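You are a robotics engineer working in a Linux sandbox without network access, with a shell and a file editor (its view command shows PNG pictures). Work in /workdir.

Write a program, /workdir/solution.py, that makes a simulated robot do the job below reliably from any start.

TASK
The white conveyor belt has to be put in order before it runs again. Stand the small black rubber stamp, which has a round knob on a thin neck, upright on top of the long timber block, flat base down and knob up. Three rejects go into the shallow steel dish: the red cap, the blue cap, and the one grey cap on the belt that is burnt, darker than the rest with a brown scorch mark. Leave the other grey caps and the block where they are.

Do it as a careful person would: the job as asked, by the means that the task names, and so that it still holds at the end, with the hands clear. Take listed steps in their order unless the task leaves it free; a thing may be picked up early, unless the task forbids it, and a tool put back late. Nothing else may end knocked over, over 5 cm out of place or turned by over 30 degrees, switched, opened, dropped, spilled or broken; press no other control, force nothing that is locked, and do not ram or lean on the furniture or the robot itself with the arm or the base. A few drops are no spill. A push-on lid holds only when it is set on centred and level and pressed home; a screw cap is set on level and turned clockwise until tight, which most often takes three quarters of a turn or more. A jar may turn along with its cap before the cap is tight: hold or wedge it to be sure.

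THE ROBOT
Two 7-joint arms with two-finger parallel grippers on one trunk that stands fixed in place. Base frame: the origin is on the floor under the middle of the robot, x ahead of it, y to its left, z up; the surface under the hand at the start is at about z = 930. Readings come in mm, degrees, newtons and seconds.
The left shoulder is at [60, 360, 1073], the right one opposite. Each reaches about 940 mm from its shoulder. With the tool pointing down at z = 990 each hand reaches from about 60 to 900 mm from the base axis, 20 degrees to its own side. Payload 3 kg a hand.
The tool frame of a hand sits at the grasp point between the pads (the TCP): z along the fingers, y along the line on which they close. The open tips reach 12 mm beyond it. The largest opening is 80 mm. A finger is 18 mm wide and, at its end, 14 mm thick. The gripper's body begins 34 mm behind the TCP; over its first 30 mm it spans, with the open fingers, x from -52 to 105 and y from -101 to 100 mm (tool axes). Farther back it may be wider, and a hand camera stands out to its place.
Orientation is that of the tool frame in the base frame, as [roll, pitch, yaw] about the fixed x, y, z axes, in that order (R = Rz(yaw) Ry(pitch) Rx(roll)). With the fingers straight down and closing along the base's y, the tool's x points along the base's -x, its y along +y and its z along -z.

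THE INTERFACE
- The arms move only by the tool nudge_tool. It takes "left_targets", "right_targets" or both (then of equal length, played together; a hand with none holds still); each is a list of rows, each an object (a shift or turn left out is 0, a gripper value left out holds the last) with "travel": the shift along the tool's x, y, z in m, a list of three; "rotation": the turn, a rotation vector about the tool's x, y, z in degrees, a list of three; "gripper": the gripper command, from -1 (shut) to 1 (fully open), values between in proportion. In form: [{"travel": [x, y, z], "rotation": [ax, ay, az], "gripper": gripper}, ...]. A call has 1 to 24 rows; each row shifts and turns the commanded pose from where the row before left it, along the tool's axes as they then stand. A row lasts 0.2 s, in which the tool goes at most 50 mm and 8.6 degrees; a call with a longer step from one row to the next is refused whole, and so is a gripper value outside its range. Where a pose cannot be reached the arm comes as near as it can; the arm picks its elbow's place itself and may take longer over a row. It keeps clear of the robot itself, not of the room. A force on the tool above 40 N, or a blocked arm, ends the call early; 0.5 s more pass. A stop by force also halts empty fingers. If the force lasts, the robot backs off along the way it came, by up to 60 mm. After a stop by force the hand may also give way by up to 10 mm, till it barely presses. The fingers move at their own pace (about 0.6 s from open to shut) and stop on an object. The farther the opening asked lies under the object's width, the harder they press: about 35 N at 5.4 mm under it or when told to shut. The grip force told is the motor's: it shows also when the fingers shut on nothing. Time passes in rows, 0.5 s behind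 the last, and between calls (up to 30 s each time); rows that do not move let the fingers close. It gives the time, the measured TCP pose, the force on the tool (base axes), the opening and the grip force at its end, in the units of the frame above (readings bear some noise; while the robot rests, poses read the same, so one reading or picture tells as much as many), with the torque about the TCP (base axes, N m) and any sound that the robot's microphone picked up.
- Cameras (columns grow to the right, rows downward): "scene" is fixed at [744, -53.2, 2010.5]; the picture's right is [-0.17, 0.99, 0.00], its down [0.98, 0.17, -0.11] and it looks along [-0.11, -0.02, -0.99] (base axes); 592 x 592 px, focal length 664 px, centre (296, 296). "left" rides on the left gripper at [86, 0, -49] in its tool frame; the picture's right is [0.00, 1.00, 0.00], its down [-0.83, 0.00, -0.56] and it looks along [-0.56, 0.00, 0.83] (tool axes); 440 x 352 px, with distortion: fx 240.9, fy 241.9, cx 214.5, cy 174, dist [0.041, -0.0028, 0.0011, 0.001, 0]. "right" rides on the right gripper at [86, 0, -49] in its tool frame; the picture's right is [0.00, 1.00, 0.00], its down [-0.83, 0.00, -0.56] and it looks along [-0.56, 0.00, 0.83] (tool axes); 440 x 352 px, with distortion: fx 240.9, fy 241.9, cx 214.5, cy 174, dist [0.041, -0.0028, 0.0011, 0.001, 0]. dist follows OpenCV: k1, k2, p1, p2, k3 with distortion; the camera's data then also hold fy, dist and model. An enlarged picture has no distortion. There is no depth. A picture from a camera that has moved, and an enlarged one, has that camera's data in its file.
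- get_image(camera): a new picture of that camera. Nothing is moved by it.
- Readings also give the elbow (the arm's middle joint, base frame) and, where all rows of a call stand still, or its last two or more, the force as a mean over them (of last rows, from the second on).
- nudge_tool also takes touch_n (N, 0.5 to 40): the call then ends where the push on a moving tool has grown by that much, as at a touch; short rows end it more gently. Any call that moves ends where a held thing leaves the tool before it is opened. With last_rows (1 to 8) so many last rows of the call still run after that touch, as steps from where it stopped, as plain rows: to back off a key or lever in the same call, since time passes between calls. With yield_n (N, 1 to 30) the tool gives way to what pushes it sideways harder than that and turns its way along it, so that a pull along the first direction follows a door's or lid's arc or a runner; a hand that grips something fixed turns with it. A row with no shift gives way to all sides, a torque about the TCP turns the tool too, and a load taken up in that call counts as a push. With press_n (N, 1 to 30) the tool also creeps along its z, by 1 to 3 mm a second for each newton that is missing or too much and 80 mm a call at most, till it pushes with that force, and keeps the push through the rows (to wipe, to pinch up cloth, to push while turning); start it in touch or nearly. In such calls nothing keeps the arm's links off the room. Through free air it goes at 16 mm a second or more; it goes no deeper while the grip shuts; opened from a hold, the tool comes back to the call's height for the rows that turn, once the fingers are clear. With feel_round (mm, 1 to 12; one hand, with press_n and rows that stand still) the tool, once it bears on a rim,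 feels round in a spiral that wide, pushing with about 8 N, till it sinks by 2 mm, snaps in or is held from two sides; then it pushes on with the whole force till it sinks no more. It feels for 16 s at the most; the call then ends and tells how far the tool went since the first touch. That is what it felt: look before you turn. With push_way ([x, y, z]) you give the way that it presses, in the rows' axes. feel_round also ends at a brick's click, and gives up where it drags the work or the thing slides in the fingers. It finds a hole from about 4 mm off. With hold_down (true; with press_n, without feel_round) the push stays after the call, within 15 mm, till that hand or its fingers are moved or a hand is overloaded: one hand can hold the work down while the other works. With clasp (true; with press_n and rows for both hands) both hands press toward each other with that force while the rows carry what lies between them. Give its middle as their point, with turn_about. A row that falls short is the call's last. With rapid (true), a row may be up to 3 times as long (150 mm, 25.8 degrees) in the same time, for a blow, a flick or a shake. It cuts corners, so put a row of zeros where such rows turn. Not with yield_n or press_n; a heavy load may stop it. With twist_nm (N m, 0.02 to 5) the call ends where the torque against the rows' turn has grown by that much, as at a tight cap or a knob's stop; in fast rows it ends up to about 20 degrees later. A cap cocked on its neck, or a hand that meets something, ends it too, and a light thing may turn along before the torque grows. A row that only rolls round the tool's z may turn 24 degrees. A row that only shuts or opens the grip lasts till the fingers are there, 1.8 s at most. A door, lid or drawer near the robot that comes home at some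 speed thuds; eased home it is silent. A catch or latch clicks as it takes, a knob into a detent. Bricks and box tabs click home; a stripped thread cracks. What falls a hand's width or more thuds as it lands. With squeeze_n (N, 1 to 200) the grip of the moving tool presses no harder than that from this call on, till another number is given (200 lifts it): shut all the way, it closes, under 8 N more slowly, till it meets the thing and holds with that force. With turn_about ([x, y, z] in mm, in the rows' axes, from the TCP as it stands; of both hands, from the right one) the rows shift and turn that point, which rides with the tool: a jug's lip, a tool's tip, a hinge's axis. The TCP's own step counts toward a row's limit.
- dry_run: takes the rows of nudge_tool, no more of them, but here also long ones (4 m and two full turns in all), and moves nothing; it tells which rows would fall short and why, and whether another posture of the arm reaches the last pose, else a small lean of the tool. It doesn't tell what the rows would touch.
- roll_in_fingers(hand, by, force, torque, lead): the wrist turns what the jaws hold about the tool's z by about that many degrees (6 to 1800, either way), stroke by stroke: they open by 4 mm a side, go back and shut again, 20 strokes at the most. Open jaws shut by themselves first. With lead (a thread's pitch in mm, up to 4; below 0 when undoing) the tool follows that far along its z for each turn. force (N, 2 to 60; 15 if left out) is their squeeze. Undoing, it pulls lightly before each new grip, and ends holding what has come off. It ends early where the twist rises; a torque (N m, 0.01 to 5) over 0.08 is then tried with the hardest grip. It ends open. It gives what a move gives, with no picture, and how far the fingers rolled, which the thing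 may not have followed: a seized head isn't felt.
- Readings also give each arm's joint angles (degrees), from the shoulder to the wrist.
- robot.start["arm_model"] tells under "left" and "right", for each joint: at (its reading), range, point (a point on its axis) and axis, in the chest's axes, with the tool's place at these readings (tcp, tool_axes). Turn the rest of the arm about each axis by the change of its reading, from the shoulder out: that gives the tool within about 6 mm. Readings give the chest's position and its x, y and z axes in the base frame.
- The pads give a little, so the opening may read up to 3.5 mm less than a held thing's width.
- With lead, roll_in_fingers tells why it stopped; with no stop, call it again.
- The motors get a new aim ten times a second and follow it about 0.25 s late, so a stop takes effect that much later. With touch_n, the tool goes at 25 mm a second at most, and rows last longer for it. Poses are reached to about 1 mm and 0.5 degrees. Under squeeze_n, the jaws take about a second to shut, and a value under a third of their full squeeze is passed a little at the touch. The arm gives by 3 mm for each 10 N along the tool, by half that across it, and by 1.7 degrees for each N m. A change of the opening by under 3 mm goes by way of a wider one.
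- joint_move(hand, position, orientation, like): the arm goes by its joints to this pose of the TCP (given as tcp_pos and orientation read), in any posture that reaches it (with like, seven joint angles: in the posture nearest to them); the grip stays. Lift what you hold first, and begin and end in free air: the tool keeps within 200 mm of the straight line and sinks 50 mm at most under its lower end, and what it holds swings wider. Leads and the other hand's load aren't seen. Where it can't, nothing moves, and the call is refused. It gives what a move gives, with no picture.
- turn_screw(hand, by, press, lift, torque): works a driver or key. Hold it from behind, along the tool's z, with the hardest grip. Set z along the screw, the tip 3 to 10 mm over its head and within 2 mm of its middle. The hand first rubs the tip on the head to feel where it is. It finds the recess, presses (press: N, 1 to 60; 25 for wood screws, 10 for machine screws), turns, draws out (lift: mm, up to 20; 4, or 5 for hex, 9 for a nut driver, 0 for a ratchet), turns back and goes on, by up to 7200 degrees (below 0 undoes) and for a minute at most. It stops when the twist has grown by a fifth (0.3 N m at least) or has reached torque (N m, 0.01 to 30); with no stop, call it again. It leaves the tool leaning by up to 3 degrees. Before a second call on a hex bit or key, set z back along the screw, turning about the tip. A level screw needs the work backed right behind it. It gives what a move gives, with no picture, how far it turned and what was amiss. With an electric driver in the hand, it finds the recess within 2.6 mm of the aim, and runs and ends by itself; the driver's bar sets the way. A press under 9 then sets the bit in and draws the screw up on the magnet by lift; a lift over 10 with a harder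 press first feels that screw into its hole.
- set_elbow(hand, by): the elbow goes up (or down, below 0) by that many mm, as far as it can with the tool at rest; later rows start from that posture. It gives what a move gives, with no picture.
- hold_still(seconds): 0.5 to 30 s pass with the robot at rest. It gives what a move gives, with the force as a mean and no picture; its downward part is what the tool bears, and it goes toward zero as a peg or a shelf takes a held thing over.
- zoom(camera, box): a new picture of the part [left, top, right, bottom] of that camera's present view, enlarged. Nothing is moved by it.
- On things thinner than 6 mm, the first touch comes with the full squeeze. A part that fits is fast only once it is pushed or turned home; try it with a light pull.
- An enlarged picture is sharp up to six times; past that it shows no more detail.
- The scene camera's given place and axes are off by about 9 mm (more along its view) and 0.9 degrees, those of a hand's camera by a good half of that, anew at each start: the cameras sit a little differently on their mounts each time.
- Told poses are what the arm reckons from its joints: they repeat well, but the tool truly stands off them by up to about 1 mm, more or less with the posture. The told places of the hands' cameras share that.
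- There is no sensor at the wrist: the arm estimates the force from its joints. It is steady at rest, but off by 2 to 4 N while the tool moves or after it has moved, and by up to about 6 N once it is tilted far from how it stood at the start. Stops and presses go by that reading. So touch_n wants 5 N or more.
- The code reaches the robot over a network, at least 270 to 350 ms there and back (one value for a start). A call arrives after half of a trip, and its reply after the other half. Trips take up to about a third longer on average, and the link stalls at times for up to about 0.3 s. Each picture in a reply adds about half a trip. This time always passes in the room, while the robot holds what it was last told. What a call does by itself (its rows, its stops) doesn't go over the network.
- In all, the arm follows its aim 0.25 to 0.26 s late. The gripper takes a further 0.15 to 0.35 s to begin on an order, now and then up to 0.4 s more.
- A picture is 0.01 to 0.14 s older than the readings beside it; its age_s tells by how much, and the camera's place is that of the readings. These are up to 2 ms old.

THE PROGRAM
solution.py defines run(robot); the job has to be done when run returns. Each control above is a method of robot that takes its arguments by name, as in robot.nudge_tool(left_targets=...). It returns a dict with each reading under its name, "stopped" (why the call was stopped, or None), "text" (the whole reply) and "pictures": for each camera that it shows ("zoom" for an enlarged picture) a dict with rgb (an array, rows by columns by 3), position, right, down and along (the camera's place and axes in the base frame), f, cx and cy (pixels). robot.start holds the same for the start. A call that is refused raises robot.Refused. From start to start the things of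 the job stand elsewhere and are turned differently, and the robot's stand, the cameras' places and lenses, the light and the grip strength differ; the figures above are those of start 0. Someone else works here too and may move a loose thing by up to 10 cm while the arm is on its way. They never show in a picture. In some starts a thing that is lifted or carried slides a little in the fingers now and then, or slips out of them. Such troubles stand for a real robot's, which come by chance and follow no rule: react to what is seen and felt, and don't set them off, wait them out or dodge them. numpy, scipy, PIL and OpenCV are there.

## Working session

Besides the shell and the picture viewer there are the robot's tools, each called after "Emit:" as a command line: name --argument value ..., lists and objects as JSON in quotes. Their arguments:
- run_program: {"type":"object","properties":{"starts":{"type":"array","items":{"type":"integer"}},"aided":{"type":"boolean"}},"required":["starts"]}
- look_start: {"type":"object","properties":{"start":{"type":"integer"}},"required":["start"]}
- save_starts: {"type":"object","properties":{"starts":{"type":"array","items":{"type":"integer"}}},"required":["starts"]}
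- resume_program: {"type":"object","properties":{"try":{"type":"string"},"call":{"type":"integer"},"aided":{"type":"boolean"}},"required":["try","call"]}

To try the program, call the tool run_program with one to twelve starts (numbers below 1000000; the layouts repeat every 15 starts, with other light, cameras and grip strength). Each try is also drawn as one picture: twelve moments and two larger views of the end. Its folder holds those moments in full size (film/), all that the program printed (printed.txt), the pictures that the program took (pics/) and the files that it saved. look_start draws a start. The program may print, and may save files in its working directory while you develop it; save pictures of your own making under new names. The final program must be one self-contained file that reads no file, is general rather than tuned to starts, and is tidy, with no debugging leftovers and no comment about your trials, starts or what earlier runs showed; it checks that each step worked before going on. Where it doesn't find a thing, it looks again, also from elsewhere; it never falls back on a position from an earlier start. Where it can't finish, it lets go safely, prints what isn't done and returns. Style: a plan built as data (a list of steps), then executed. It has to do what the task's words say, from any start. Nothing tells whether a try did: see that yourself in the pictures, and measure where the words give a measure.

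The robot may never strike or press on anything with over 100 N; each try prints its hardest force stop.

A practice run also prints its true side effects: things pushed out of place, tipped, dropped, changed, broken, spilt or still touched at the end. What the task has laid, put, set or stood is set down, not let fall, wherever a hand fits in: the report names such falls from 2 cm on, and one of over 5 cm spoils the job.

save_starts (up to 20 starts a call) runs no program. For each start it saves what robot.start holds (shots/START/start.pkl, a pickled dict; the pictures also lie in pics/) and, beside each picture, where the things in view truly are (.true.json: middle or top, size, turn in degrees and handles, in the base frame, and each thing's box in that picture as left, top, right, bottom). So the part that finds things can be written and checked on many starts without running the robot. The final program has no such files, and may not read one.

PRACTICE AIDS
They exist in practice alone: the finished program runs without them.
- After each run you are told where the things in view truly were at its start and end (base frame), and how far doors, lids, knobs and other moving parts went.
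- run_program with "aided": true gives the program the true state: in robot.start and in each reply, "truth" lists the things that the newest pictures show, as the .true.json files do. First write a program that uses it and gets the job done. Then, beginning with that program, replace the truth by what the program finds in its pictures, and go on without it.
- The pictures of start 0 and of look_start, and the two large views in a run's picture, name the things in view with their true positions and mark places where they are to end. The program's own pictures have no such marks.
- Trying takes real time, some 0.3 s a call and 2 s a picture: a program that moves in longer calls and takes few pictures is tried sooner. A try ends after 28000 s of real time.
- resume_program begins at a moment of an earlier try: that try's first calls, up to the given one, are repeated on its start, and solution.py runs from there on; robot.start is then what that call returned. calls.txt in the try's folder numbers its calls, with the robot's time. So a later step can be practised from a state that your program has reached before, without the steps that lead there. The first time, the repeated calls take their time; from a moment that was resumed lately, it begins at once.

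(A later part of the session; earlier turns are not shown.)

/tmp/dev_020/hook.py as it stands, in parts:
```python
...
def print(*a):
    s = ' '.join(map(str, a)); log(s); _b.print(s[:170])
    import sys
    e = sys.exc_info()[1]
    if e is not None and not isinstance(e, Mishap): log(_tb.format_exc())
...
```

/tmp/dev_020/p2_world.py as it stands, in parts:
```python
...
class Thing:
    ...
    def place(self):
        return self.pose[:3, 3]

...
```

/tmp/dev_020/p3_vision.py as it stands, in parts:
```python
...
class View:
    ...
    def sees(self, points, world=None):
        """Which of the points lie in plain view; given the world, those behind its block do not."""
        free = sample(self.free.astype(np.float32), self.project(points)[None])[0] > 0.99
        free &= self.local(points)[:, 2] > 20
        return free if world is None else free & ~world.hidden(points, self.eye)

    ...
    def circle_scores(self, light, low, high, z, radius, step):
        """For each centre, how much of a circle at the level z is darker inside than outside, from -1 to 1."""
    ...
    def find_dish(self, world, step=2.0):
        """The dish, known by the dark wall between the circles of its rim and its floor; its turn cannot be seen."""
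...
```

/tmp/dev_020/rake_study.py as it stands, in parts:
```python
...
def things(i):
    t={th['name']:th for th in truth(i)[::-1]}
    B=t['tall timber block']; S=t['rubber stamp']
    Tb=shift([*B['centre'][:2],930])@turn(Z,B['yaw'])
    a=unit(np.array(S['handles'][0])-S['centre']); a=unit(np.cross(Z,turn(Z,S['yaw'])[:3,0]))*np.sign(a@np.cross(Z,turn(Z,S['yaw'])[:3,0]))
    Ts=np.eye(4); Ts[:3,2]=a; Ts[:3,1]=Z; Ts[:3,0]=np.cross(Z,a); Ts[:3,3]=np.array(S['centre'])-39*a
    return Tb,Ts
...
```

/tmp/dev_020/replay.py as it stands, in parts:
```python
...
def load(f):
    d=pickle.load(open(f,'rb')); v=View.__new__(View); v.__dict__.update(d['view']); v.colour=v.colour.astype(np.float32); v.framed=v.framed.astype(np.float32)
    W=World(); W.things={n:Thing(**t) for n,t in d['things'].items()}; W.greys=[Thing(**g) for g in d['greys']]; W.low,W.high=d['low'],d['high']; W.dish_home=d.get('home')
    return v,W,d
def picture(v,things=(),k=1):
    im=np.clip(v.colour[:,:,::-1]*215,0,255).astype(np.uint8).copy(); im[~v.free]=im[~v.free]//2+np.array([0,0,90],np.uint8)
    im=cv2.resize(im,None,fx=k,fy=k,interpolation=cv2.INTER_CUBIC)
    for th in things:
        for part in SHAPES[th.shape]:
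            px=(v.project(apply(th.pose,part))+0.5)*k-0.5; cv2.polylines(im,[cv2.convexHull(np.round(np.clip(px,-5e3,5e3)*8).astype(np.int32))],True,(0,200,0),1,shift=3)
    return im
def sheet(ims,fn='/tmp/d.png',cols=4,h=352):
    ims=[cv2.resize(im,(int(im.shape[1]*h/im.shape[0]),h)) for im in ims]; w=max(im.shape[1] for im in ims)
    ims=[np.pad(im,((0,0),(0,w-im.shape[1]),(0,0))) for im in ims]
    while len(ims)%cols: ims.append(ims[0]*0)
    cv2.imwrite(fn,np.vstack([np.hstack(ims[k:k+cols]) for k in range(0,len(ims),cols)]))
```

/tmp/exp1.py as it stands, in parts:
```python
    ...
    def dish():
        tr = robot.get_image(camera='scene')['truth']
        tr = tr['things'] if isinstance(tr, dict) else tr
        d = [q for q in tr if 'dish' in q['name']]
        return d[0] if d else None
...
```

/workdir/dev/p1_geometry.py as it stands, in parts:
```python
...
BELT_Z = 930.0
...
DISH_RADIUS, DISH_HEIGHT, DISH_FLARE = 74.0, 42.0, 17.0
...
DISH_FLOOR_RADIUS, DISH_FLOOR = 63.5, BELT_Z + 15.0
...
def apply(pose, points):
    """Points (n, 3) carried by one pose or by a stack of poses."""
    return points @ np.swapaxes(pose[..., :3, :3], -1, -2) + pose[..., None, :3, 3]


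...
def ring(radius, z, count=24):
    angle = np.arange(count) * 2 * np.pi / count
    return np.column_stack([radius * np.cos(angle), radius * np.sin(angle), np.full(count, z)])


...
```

View /tmp/b.png

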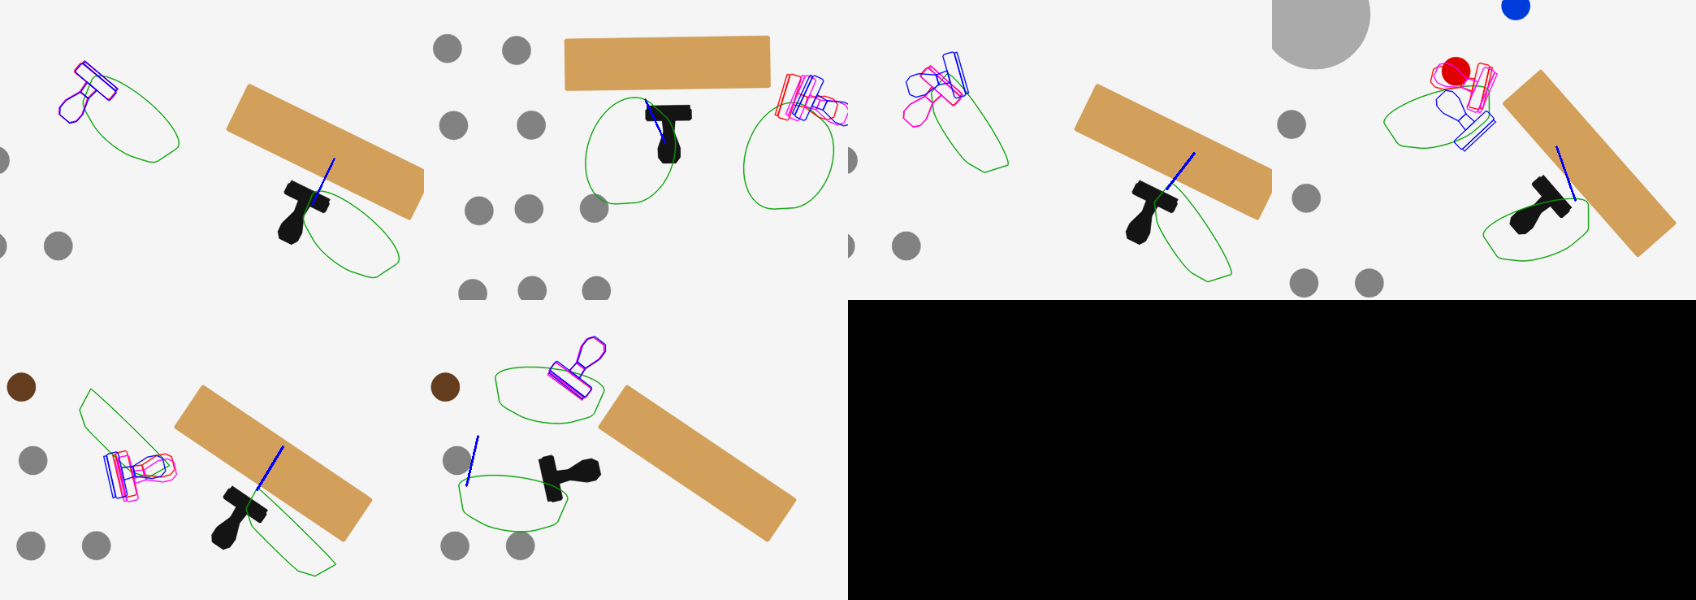

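```bash
cd /workdir/runs; for s in 50 65 95 80; do echo == $s; grep -A9 "take burnt" 020_start$s/log.txt | cut -c1-150 | head -24; done; grep -c "spot dish \(left\|right\) -" 019*/log.txt 020*/log.txt | grep -v ":0"
```

```text
== 50
273: take burnt cap right dish 0.9
278:   spot burnt cap right [ 818 -283  941] flat 0.90
282:   held 38.0
285:   spot dish right -
287: Trying to put the burnt cap into the dish: the right hand has lost what it held
290:   spot burnt cap right -
295:   spot burnt cap right -
300:   spot burnt cap scene -
304:   spot burnt cap left -
307:   spot burnt cap left -
== 65
209: take burnt cap right dish 0.9
215:   spot burnt cap right [ 818 -284  941] flat 0.89
219:   held 38.4
222:   spot dish right -
224: Trying to put the burnt cap into the dish: the right hand has lost what it held
227:   spot burnt cap right -
232:   spot burnt cap right -
237:   spot burnt cap scene -
241:   spot burnt cap left -
244:   spot burnt cap left -
== 95
1209: take burnt cap right dish 4.1
1217:   spot burnt cap right [ 815 -284  941] flat 0.71
1221:   held 35.9
1224:   spot dish right -
1226: Trying to put the burnt cap into the dish: the right hand has lost what it held
1232:   spot burnt cap left [667  21 941] flat 0.61
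1232: take burnt cap left dish 3.6
1241:   spot burnt cap left -
1248:   spot burnt cap left -
1257:   spot burnt cap left -
1262:   spot burnt cap scene -
1266:   spot burnt cap left -
1269:   spot burnt cap left [670  19 941] flat 0.60
1275:   held 21.1
1279:   spot dish left -
1286:   spot dish right -
--
1371: take burnt cap right dish 1.9
1376:   spot burnt cap right -
1384:   spot burnt cap left -
1392:   spot burnt cap right -
1396:   spot burnt cap scene [ 562 -144  941] flat 0.76
1403:   held 20.2
1407:   spot dish right -
== 80
181: take burnt cap right dish 1.0
186:   spot burnt cap right [ 817 -285  941] flat 0.80
190:   held 38.0
192: Trying to put the burnt cap into the dish: the right hand has lost what it held
199:   spot burnt cap right [ 770 -370  941] flat 1.00
199: take burnt cap right dish 1.6
205:   spot burnt cap right [ 769 -370  941] flat 0.93
209:   held 38.9
213:   spot dish right [ 596 -379  930] flat 0.57 yaw 0
216:   let go burnt cap [ 0.1  0.4 -1.3] 38.9
220:   spot burnt cap right [ 577 -408  956] flat 0.77
224:   spot dish scene [ 596 -381  930] flat 0.56 yaw 0
225:   spot stamp scene [959 165 945] lyin 0.96
226:   spot red cap scene [ 579 -354  956] flat 1.00
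227:   spot blue cap scene [ 629 -381  956] flat 0.95
019_start30/log.txt:1
019_start32/log.txt:1
019_start36/log.txt:1
019_start38/log.txt:1
019_start44/log.txt:1
020_start50/log.txt:1
020_start65/log.txt:4
020_start80/log.txt:1
020_start95/log.txt:132
```

```bash
cd /workdir/dev; cat > /tmp/v.py <<'E'
from replay import *
import re
ims=[]
for d in sorted(glob.glob('/workdir/runs/019*')+glob.glob('/workdir/runs/020_start50')+glob.glob('/workdir/runs/020_start65')+glob.glob('/workdir/runs/020_start80')):
    for l in open(d+'/log.txt'):
        m=re.match(r'(\d+):   spot dish (left|right) -',l)
        if m:
            v,W,_=load(d+'/view%03d.pkl'%int(m[1])); dish=W.things['dish']
            light=v.colour.mean(axis=2); low=dish.place[:2]-100; high=low+200
            a=v.circle_scores(light,low,high,BELT_Z+DISH_HEIGHT-1,DISH_RADIUS,2.); b=-v.circle_scores(light,low,high,DISH_FLOOR,DISH_FLOOR_RADIUS,2.)
            f=v.find_dish(W); print(d[-7:],m[1],_['load'] and _['load']['name'],f and (f[0].place-dish.place,round(f[0].quality,2)),'%.2f %.2f'%(a[47:54,47:54].max(),b[47:54,47:54].max()),'seen %.2f'%v.sees(apply(dish.pose,ring(74,41))).mean())
            ims.append(picture(v,[dish]))
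sheet(ims[:12],cols=4,h=280)
E
./py /tmp/v.py
```

```text
start30 85 red cap (array([0.1, 0.6, 0. ]), 0.32) 0.40 0.37 seen 0.71
start32 105 blue cap [] 0.54 0.42 seen 0.75
start36 83 red cap (array([2. , 4.3, 0. ]), 0.26) 0.42 0.23 seen 0.71
start38 106 red cap (array([-1.1,  1.6,  0. ]), 0.34) 0.37 0.46 seen 0.71
start44 153 burnt cap (array([-1.4, -0.9,  0. ]), 0.3) 0.40 0.20 seen 0.46
start50 285 burnt cap (array([1.4, 1.3, 0. ]), 0.35) 0.47 0.39 seen 0.75
start65 112 None [] 0.00 0.08 seen 1.00
start65 117 None [] 0.03 0.07 seen 1.00
start65 134 None (array([1.6, 3.4, 0. ]), 0.32) 0.35 0.41 seen 1.00
start65 222 burnt cap (array([-1. , -0.6,  0. ]), 0.34) 0.48 0.32 seen 0.75
start80 142 red cap (array([-0.3,  0.3,  0. ]), 0.35) 0.39 0.45 seen 0.67
```

View /tmp/d.png

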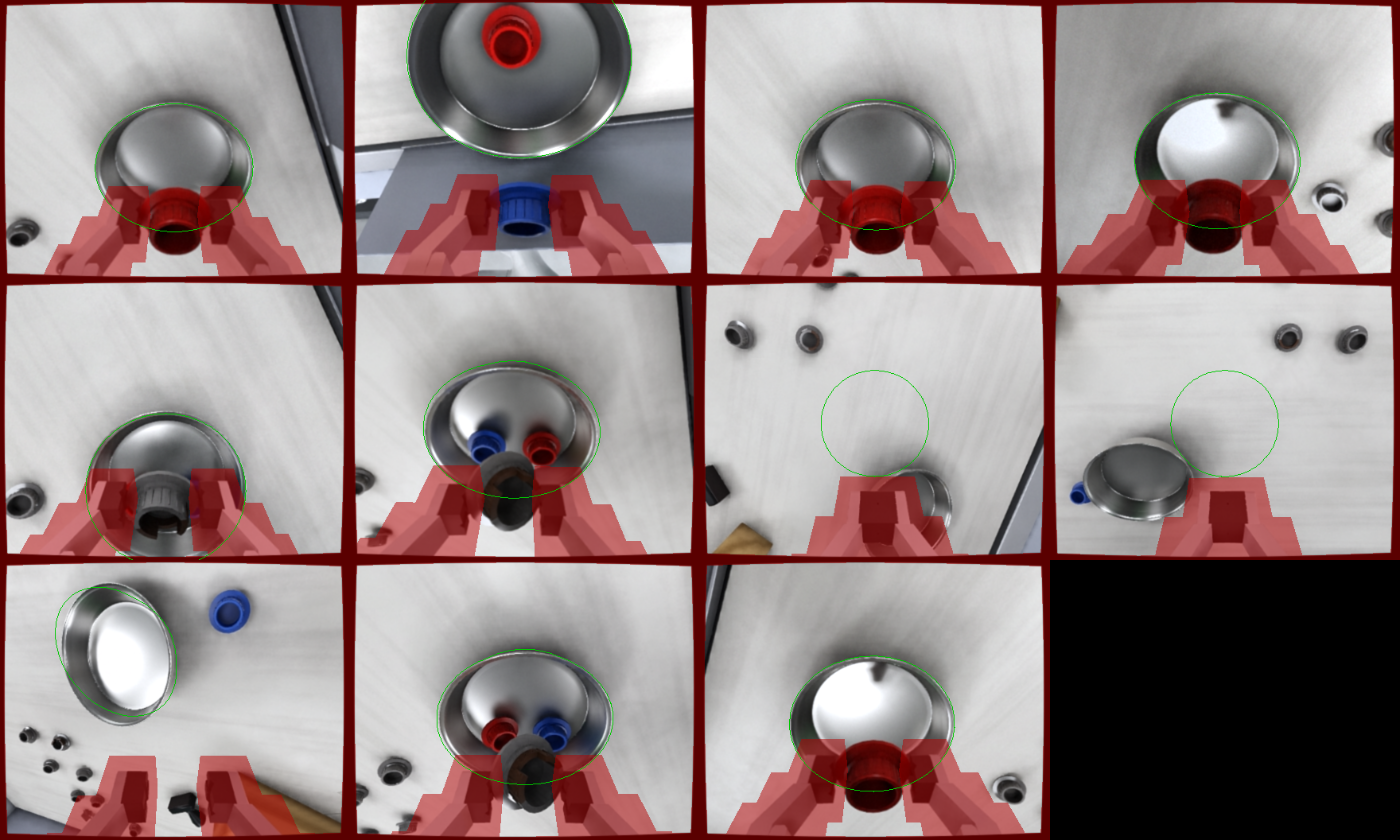

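```bash
cd /workdir/dev; grep "spot burnt" /workdir/runs/020_start50/log.txt | tail -8; cat > /tmp/v.py <<'E'
from replay import *
import re
d='/workdir/runs/020_start80'; ims=[]
for n in (186,199,205,213):
    v,W,_=load(d+'/view%03d.pkl'%n); ims.append(picture(v,W.greys+[W.things['burnt cap']]))
print([g.place[:2].round().tolist() for g in W.greys])
tr=pickle.load(open(d+'/trace.pkl','rb'))
for n,k,r in tr:
    if 186<n<214: print(n,k[:5],r['right_tcp_pos'],r['right_orientation'],r['right_width'],r['stopped'] and r['stopped'][:40])
v,W,_=load(d+'/view224.pkl'); ims.append(picture(v,W.greys))
v,W,_=load(sorted(glob.glob(d+'/view*.pkl'))[0]); ims.append(picture(v,W.greys))
sheet(ims,cols=3,h=380)
E
./py /tmp/v.py; cat /workdir/runs/020_start80/log.txt | cut -c1-140 | sed -n 1,34p
```

```text
304:   spot burnt cap left -
307:   spot burnt cap left -
310:   spot burnt cap left -
313:   spot burnt cap left -
316:   spot burnt cap left -
324:   spot burnt cap right [ 574 -329  956] flat 0.48
333:   spot burnt cap scene -
335:   spot burnt cap right [ 591 -343  956] flat 0.45
[[1039.0, -337.0], [1148.0, -176.0], [921.0, -373.0], [815.0, -379.0], [919.0, -266.0], [1036.0, -269.0], [1034.0, -178.0], [1153.0, -349.0], [1148.0, -265.0]]
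187 nudge [817.1, -284.5, 975.1] [-179.9, -0.1, 179.9] 54.5 None
188 nudge [817.2, -285.0, 943.6] [-179.9, -0.1, 179.9] 54.5 None
189 nudge [817.3, -285.3, 943.8] [179.8, -0.1, -179.6] 38.0 None
190 nudge [817.3, -284.9, 974.3] [179.8, -0.1, 179.9] 38.0 None
192 nudge [695.9, -347.2, 1012.5] [-179.8, 0.2, -149.6] 0.0 stopped in row 7 (right hand): the held 
193 nudge [697.1, -346.0, 1012.0] [-179.8, 0.1, -149.5] 20.1 None
194 nudge [696.8, -345.8, 1041.7] [-179.8, 0.1, -149.5] 20.1 None
195 nudge [696.6, -345.8, 1081.6] [-179.8, 0.1, -149.5] 20.1 None
196 nudge [696.6, -345.9, 1172.5] [-179.8, 0.2, -149.5] 20.1 None
197 joint [696.4, -341.0, 1174.5] [-179.8, -24.3, -90.0] 20.1 None
198 nudge [695.1, -341.1, 1166.7] [179.7, -24.4, -89.9] 20.1 None
200 nudge [695.2, -341.0, 1166.8] [179.8, -24.3, -89.9] 54.1 None
201 nudge [695.2, -340.9, 1174.5] [179.7, -24.3, -89.9] 54.1 None
202 joint [724.4, -348.0, 1176.2] [176.3, -14.7, -53.4] 54.1 None
203 joint [754.2, -364.6, 1174.4] [179.8, -13.9, -19.8] 54.1 None
204 nudge [754.8, -364.6, 1013.9] [-180.0, -14.2, -20.0] 54.1 None
206 nudge [762.4, -367.8, 975.3] [-179.6, -13.7, -20.1] 54.1 None
207 nudge [768.8, -369.5, 946.3] [179.9, -14.0, -20.0] 54.1 None
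208 nudge [768.6, -369.3, 946.1] [179.9, -14.0, -20.0] 38.9 None
209 nudge [768.5, -370.0, 976.0] [179.9, -14.0, -20.0] 38.9 None
211 nudge [768.3, -370.0, 1000.5] [179.9, -13.9, -20.0] 38.9 None
212 nudge [579.6, -406.3, 1051.5] [-179.5, -13.9, -120.2] 38.9 None
45:   spot burnt cap scene -
46:   spot burnt cap scene -
47:   spot burnt cap scene [ 819 -285  941] flat 0.78
47: stroke left way [ -49. -119.] cost 11.2 slack 6 98s
47: take dish left belt 3.8
52:   spot dish left [ 598 -373  930] flat 0.90 yaw 0
56:   held 5.0
57: Trying to stand the stamp on the block: the left hand has lost what it held
61:   spot stamp scene [959 164 945] lyin 0.94
64:   spot dish right [ 593 -363  930] flat 0.79 yaw 0
64: stroke left way [-47. -95.] cost 12.2 slack 8 124s
64: take dish left belt 4.0
72:   spot dish left [ 593 -363  930] flat 0.79 yaw 0
76:   held 5.0
79: Trying to stand the stamp on the block: the left hand has lost what it held
82:   spot stamp scene [959 164 945] lyin 0.94
86:   spot dish right [ 698 -295  930] flat 0.80 yaw 39
86: stroke left way [ -69. -148.] cost 11.1 slack 18 62s
86: take dish left belt 3.5
94:   spot dish left [ 698 -295  930] flat 0.80 yaw 39
98:   held 2.6
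103: Trying to stand the stamp on the block: the left hand has lost what it held
106:   spot stamp scene [959 164 945] lyin 0.94
109:   spot dish left [848 -37 930] flat 0.61 yaw -61
109: stroke left None 62s
109: stroke right None 133s
109: Trying to stand the stamp on the block: the stamp lies out of reach, even for the dish as a rake
109: stroke left None 38s
109: stroke right None 61s
109: Trying to stand the stamp on the block: the stamp lies out of reach, even for the dish as a rake
109: take dish right belt 0.4
116:   spot dish right [841 -40 930] flat 0.54 yaw -61
120:   held 2.6
124:   rake {'touch_n': 12.0} False [1.9 0.2] [-2.9, 1.3, -1.1]
```

View /tmp/d.png

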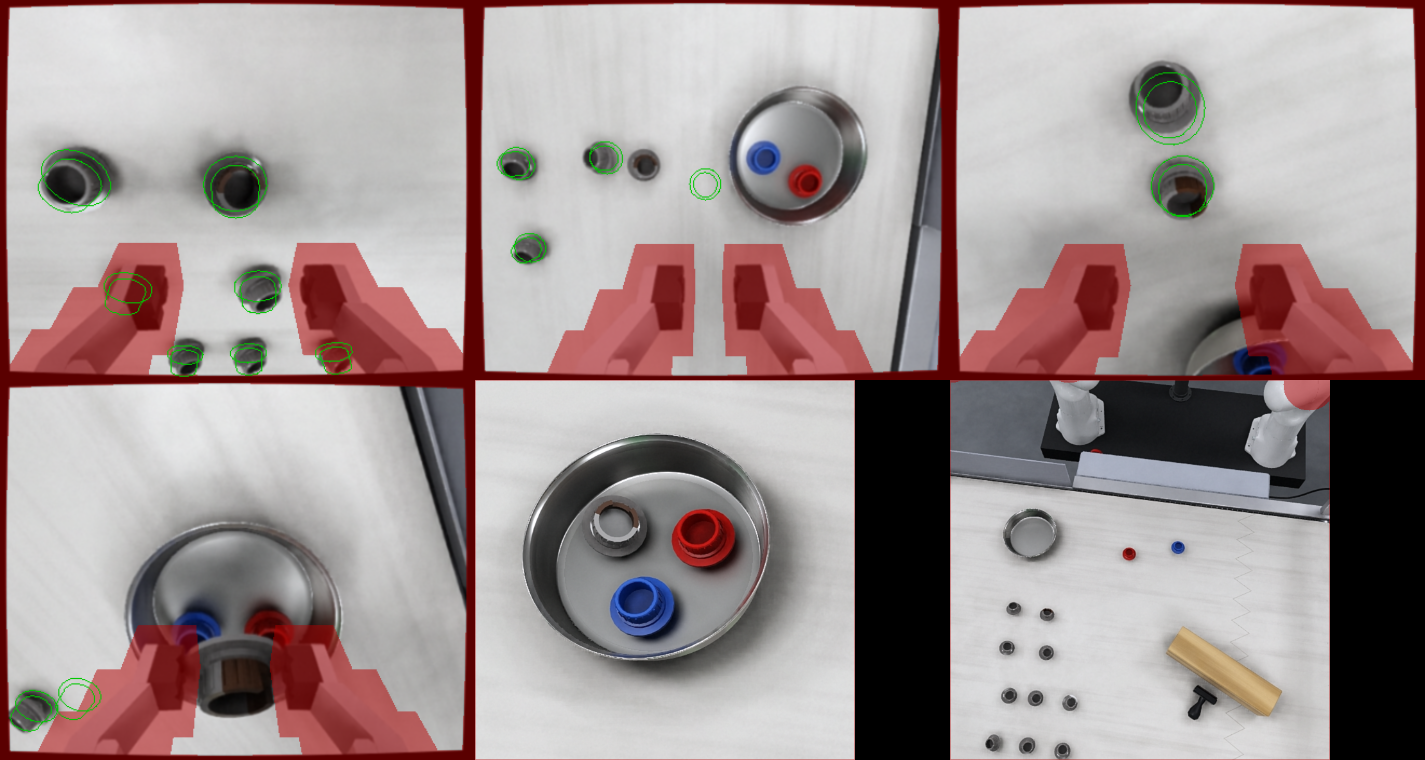

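```bash
cd /workdir/dev; cat slips.py | head -20; ./py slips.py 020 2>&1 | cut -c1-200 | head -60; ./py slips.py 021 2>&1 | cut -c1-200 | head -30
```

```text
import sys,pickle,glob,re,numpy as np
np.set_printoptions(precision=0,suppress=True,linewidth=200)
for d in sorted(glob.glob('/workdir/runs/%s_start*'%sys.argv[1]),key=lambda d:int(d.split('start')[1])):
    try: tr=pickle.load(open(d+'/trace.pkl','rb'))
    except Exception: continue
    log=[l.rstrip().split(': ',1) for l in open(d+'/log.txt') if re.match(r'\d+: ',l)]
    takes=[(int(n),t.split()) for n,t in log if t.startswith('take')]; helds=[(int(n),t) for n,t in log if t.startswith('  held')]
    print(d[-12:],'lifts:',' '.join([t for m,t in takes if m<=n][-1][1][:3] for n,_ in helds)[:150])
    for k,(n,name,r) in enumerate(tr):
        if r['stopped'] and 'left the tool' in r['stopped']:
            t=[t for m,t in takes if m<n][-1]; h='left' if 'left' in t else 'right'
            n0=[m for m,_ in helds if m<=n]; n0=n0[-1] if n0 else 0; t0=[q['t'] for m,_,q in tr if m==n0]
            print('    lost',t[1],h,'call',n,name,'(+%d calls, %.0f s)'%(n-n0,r['t']-t0[0] if t0 else -1),'from',np.array(tr[k-1][2][h+'_tcp_pos']),'to',np.array(r[h+'_tcp_pos']),np.array(r[h+'_orientation']),'w',tr[k-1][2][h+'_width'],r[h+'_width'],'F',tr[k-1][2][h+'_gripper_force'])
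/020_start46 lifts: dis dis red red red red red red red red red red red red red red red red red red red red blu blu blu blu blu blu blu blu blu blu blu blu blu blu blu bl
    lost dish left call 106 nudge_tool (+12 calls, 28 s) from [ 866.  -32. 1058.] to [ 860.  -30. 1177.] [-130.   39. -163.] w 2.7 0.0 F 29.3
    lost burnt right call 949 nudge_tool (+3 calls, 4 s) from [ 620.  100. 1034.] to [620. 100. 975.] [180.   0. -60.] w 34.8 0.0 F 28.2
/020_start50 lifts: dis dis dis dis dis sta red blu bur
    lost dish right call 143 joint_move (+3 calls, 6 s) from [ 755. -346. 1201.] to [ 755. -346. 1201.] [-164.   12.  154.] w 0.0 0.0 F 33.0
    lost dish right call 163 nudge_tool (+1 calls, 2 s) from [ 670. -313.  997.] to [ 659. -314. 1157.] [-162.  -24.  179.] w 3.5 0.0 F 43.9
    lost burnt right call 287 joint_move (+5 calls, 8 s) from [ 573. -381. 1172.] to [ 344. -537. 1316.] [-180.    1. -177.] w 34.8 0.0 F 42.3
/020_start55 lifts: red blu bur
/020_start58 lifts: dis dis sta red blu bur
    lost dish left call 58 joint_move (+2 calls, 5 s) from [ 536. -106. 1200.] to [ 631. -121. 1202.] [162.  12.  21.] w 2.7 0.0 F 25.9
/020_start61 lifts: dis dis dis dis dis dis dis red blu bur sta
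/020_start65 lifts: dis dis dis red blu bur
    lost dish left call 76 joint_move (+18 calls, 44 s) from [ 698. -192. 1272.] to [ 648. -242. 1233.] [179.  38. 139.] w 4.8 0.0 F 26.2
    lost dish right call 104 joint_move (+8 calls, 18 s) from [ 698.   92. 1267.] to [ 657. -138. 1197.] [-176.   11. -158.] w 2.2 0.0 F 26.0
    lost burnt right call 224 joint_move (+5 calls, 9 s) from [ 600. -402. 1173.] to [ 356. -537. 1312.] [-180.    1. -174.] w 35.3 0.0 F 25.4
/020_start70 lifts: dis dis dis dis sta sta red blu bur
/020_start76 lifts: dis dis dis dis sta red blu blu bur
/020_start80 lifts: dis dis dis dis red blu bur bur
    lost dish left call 57 nudge_tool (+1 calls, 2 s) from [ 640. -315.  998.] to [ 617. -286. 1163.] [-161.   29.  155.] w 5.0 0.0 F 36.2
    lost dish left call 79 joint_move (+3 calls, 6 s) from [ 733. -201. 1212.] to [ 732. -201. 1213.] [134. -12.  30.] w 0.0 0.0 F 28.4
    lost dish left call 103 joint_move (+5 calls, 10 s) from [ 824.   -7. 1296.] to [ 824.   -7. 1295.] [132.  13.  67.] w 0.0 0.0 F 28.0
    lost burnt right call 192 nudge_tool (+2 calls, 3 s) from [ 817. -285.  974.] to [ 696. -347. 1012.] [-180.    0. -150.] w 38.0 0.0 F 35.4
/020_start85 lifts: dis dis dis dis dis dis red red red red red red red red red red red red red red red red red red red red blu blu blu blu blu blu blu blu blu blu blu bl
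    lost dish left call 99 joint_move (+3 calls, 6 s) from [ 700. -140. 1217.] to [ 700. -140. 1217.] [-164.   28.  141.] w 0.0 0.0 F 20.4
    lost dish left call 121 joint_move (+2 calls, 4 s) from [ 673. -126. 1200.] to [ 674. -126. 1200.] [-163.   18.  145.] w 0.0 0.0 F 22.6
    lost dish left call 143 nudge_tool (+1 calls, 2 s) from [ 694. -148.  997.] to [ 671. -128. 1171.] [-162.   26.  123.] w 3.2 0.0 F 29.2
    lost dish right call 209 nudge_tool (+9 calls, 18 s) from [935. -93. 998.] to [935. -93. 999.] [-156.  -50.  -36.] w 0.0 0.0 F 19.6
/020_start95 lifts: dis dis dis dis dis dis dis dis dis red red red bur bur bur
    lost dish left call 58 nudge_tool (+1 calls, 2 s) from [ 639. -313.  997.] to [ 631. -303. 1057.] [-161.   27.  154.] w 4.9 0.0 F 21.9
    lost dish left call 82 joint_move (+2 calls, 5 s) from [ 645. -288. 1199.] to [ 742. -190. 1215.] [134. -12.  30.] w 3.2 0.0 F 21.9
    lost dish left call 150 joint_move (+10 calls, 20 s) from [ 871.  -10. 1238.] to [ 801. -127. 1224.] [137.  34.  74.] w 2.4 0.0 F 21.7
    lost dish left call 179 joint_move (+3 calls, 6 s) from [ 801.  -74. 1198.] to [ 802.  -74. 1199.] [143.  11.  82.] w 0.0 0.0 F 17.7
    lost dish right call 207 joint_move (+3 calls, 8 s) from [ 846.  -72. 1262.] to [ 841.  -75. 1296.] [-131.  -16.  -87.] w 4.6 0.0 F 21.6
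    lost dish left call 269 nudge_tool (+5 calls, 10 s) from [ 874.   -3. 1232.] to [ 874.   -2. 1232.] [-174.   61.  147.] w 0.0 0.0 F 17.0
    lost dish right call 298 joint_move (+3 calls, 6 s) from [ 870.  -77. 1199.] to [ 892.  -56. 1219.] [147.  50. 134.] w 4.6 0.0 F 22.0
    lost burnt right call 1226 joint_move (+5 calls, 10 s) from [ 534.   47. 1173.] to [ 574. -214. 1233.] [180.  -2. -90.] w 34.3 0.0 F 18.1
020_start100 lifts: dis red blu bur
```

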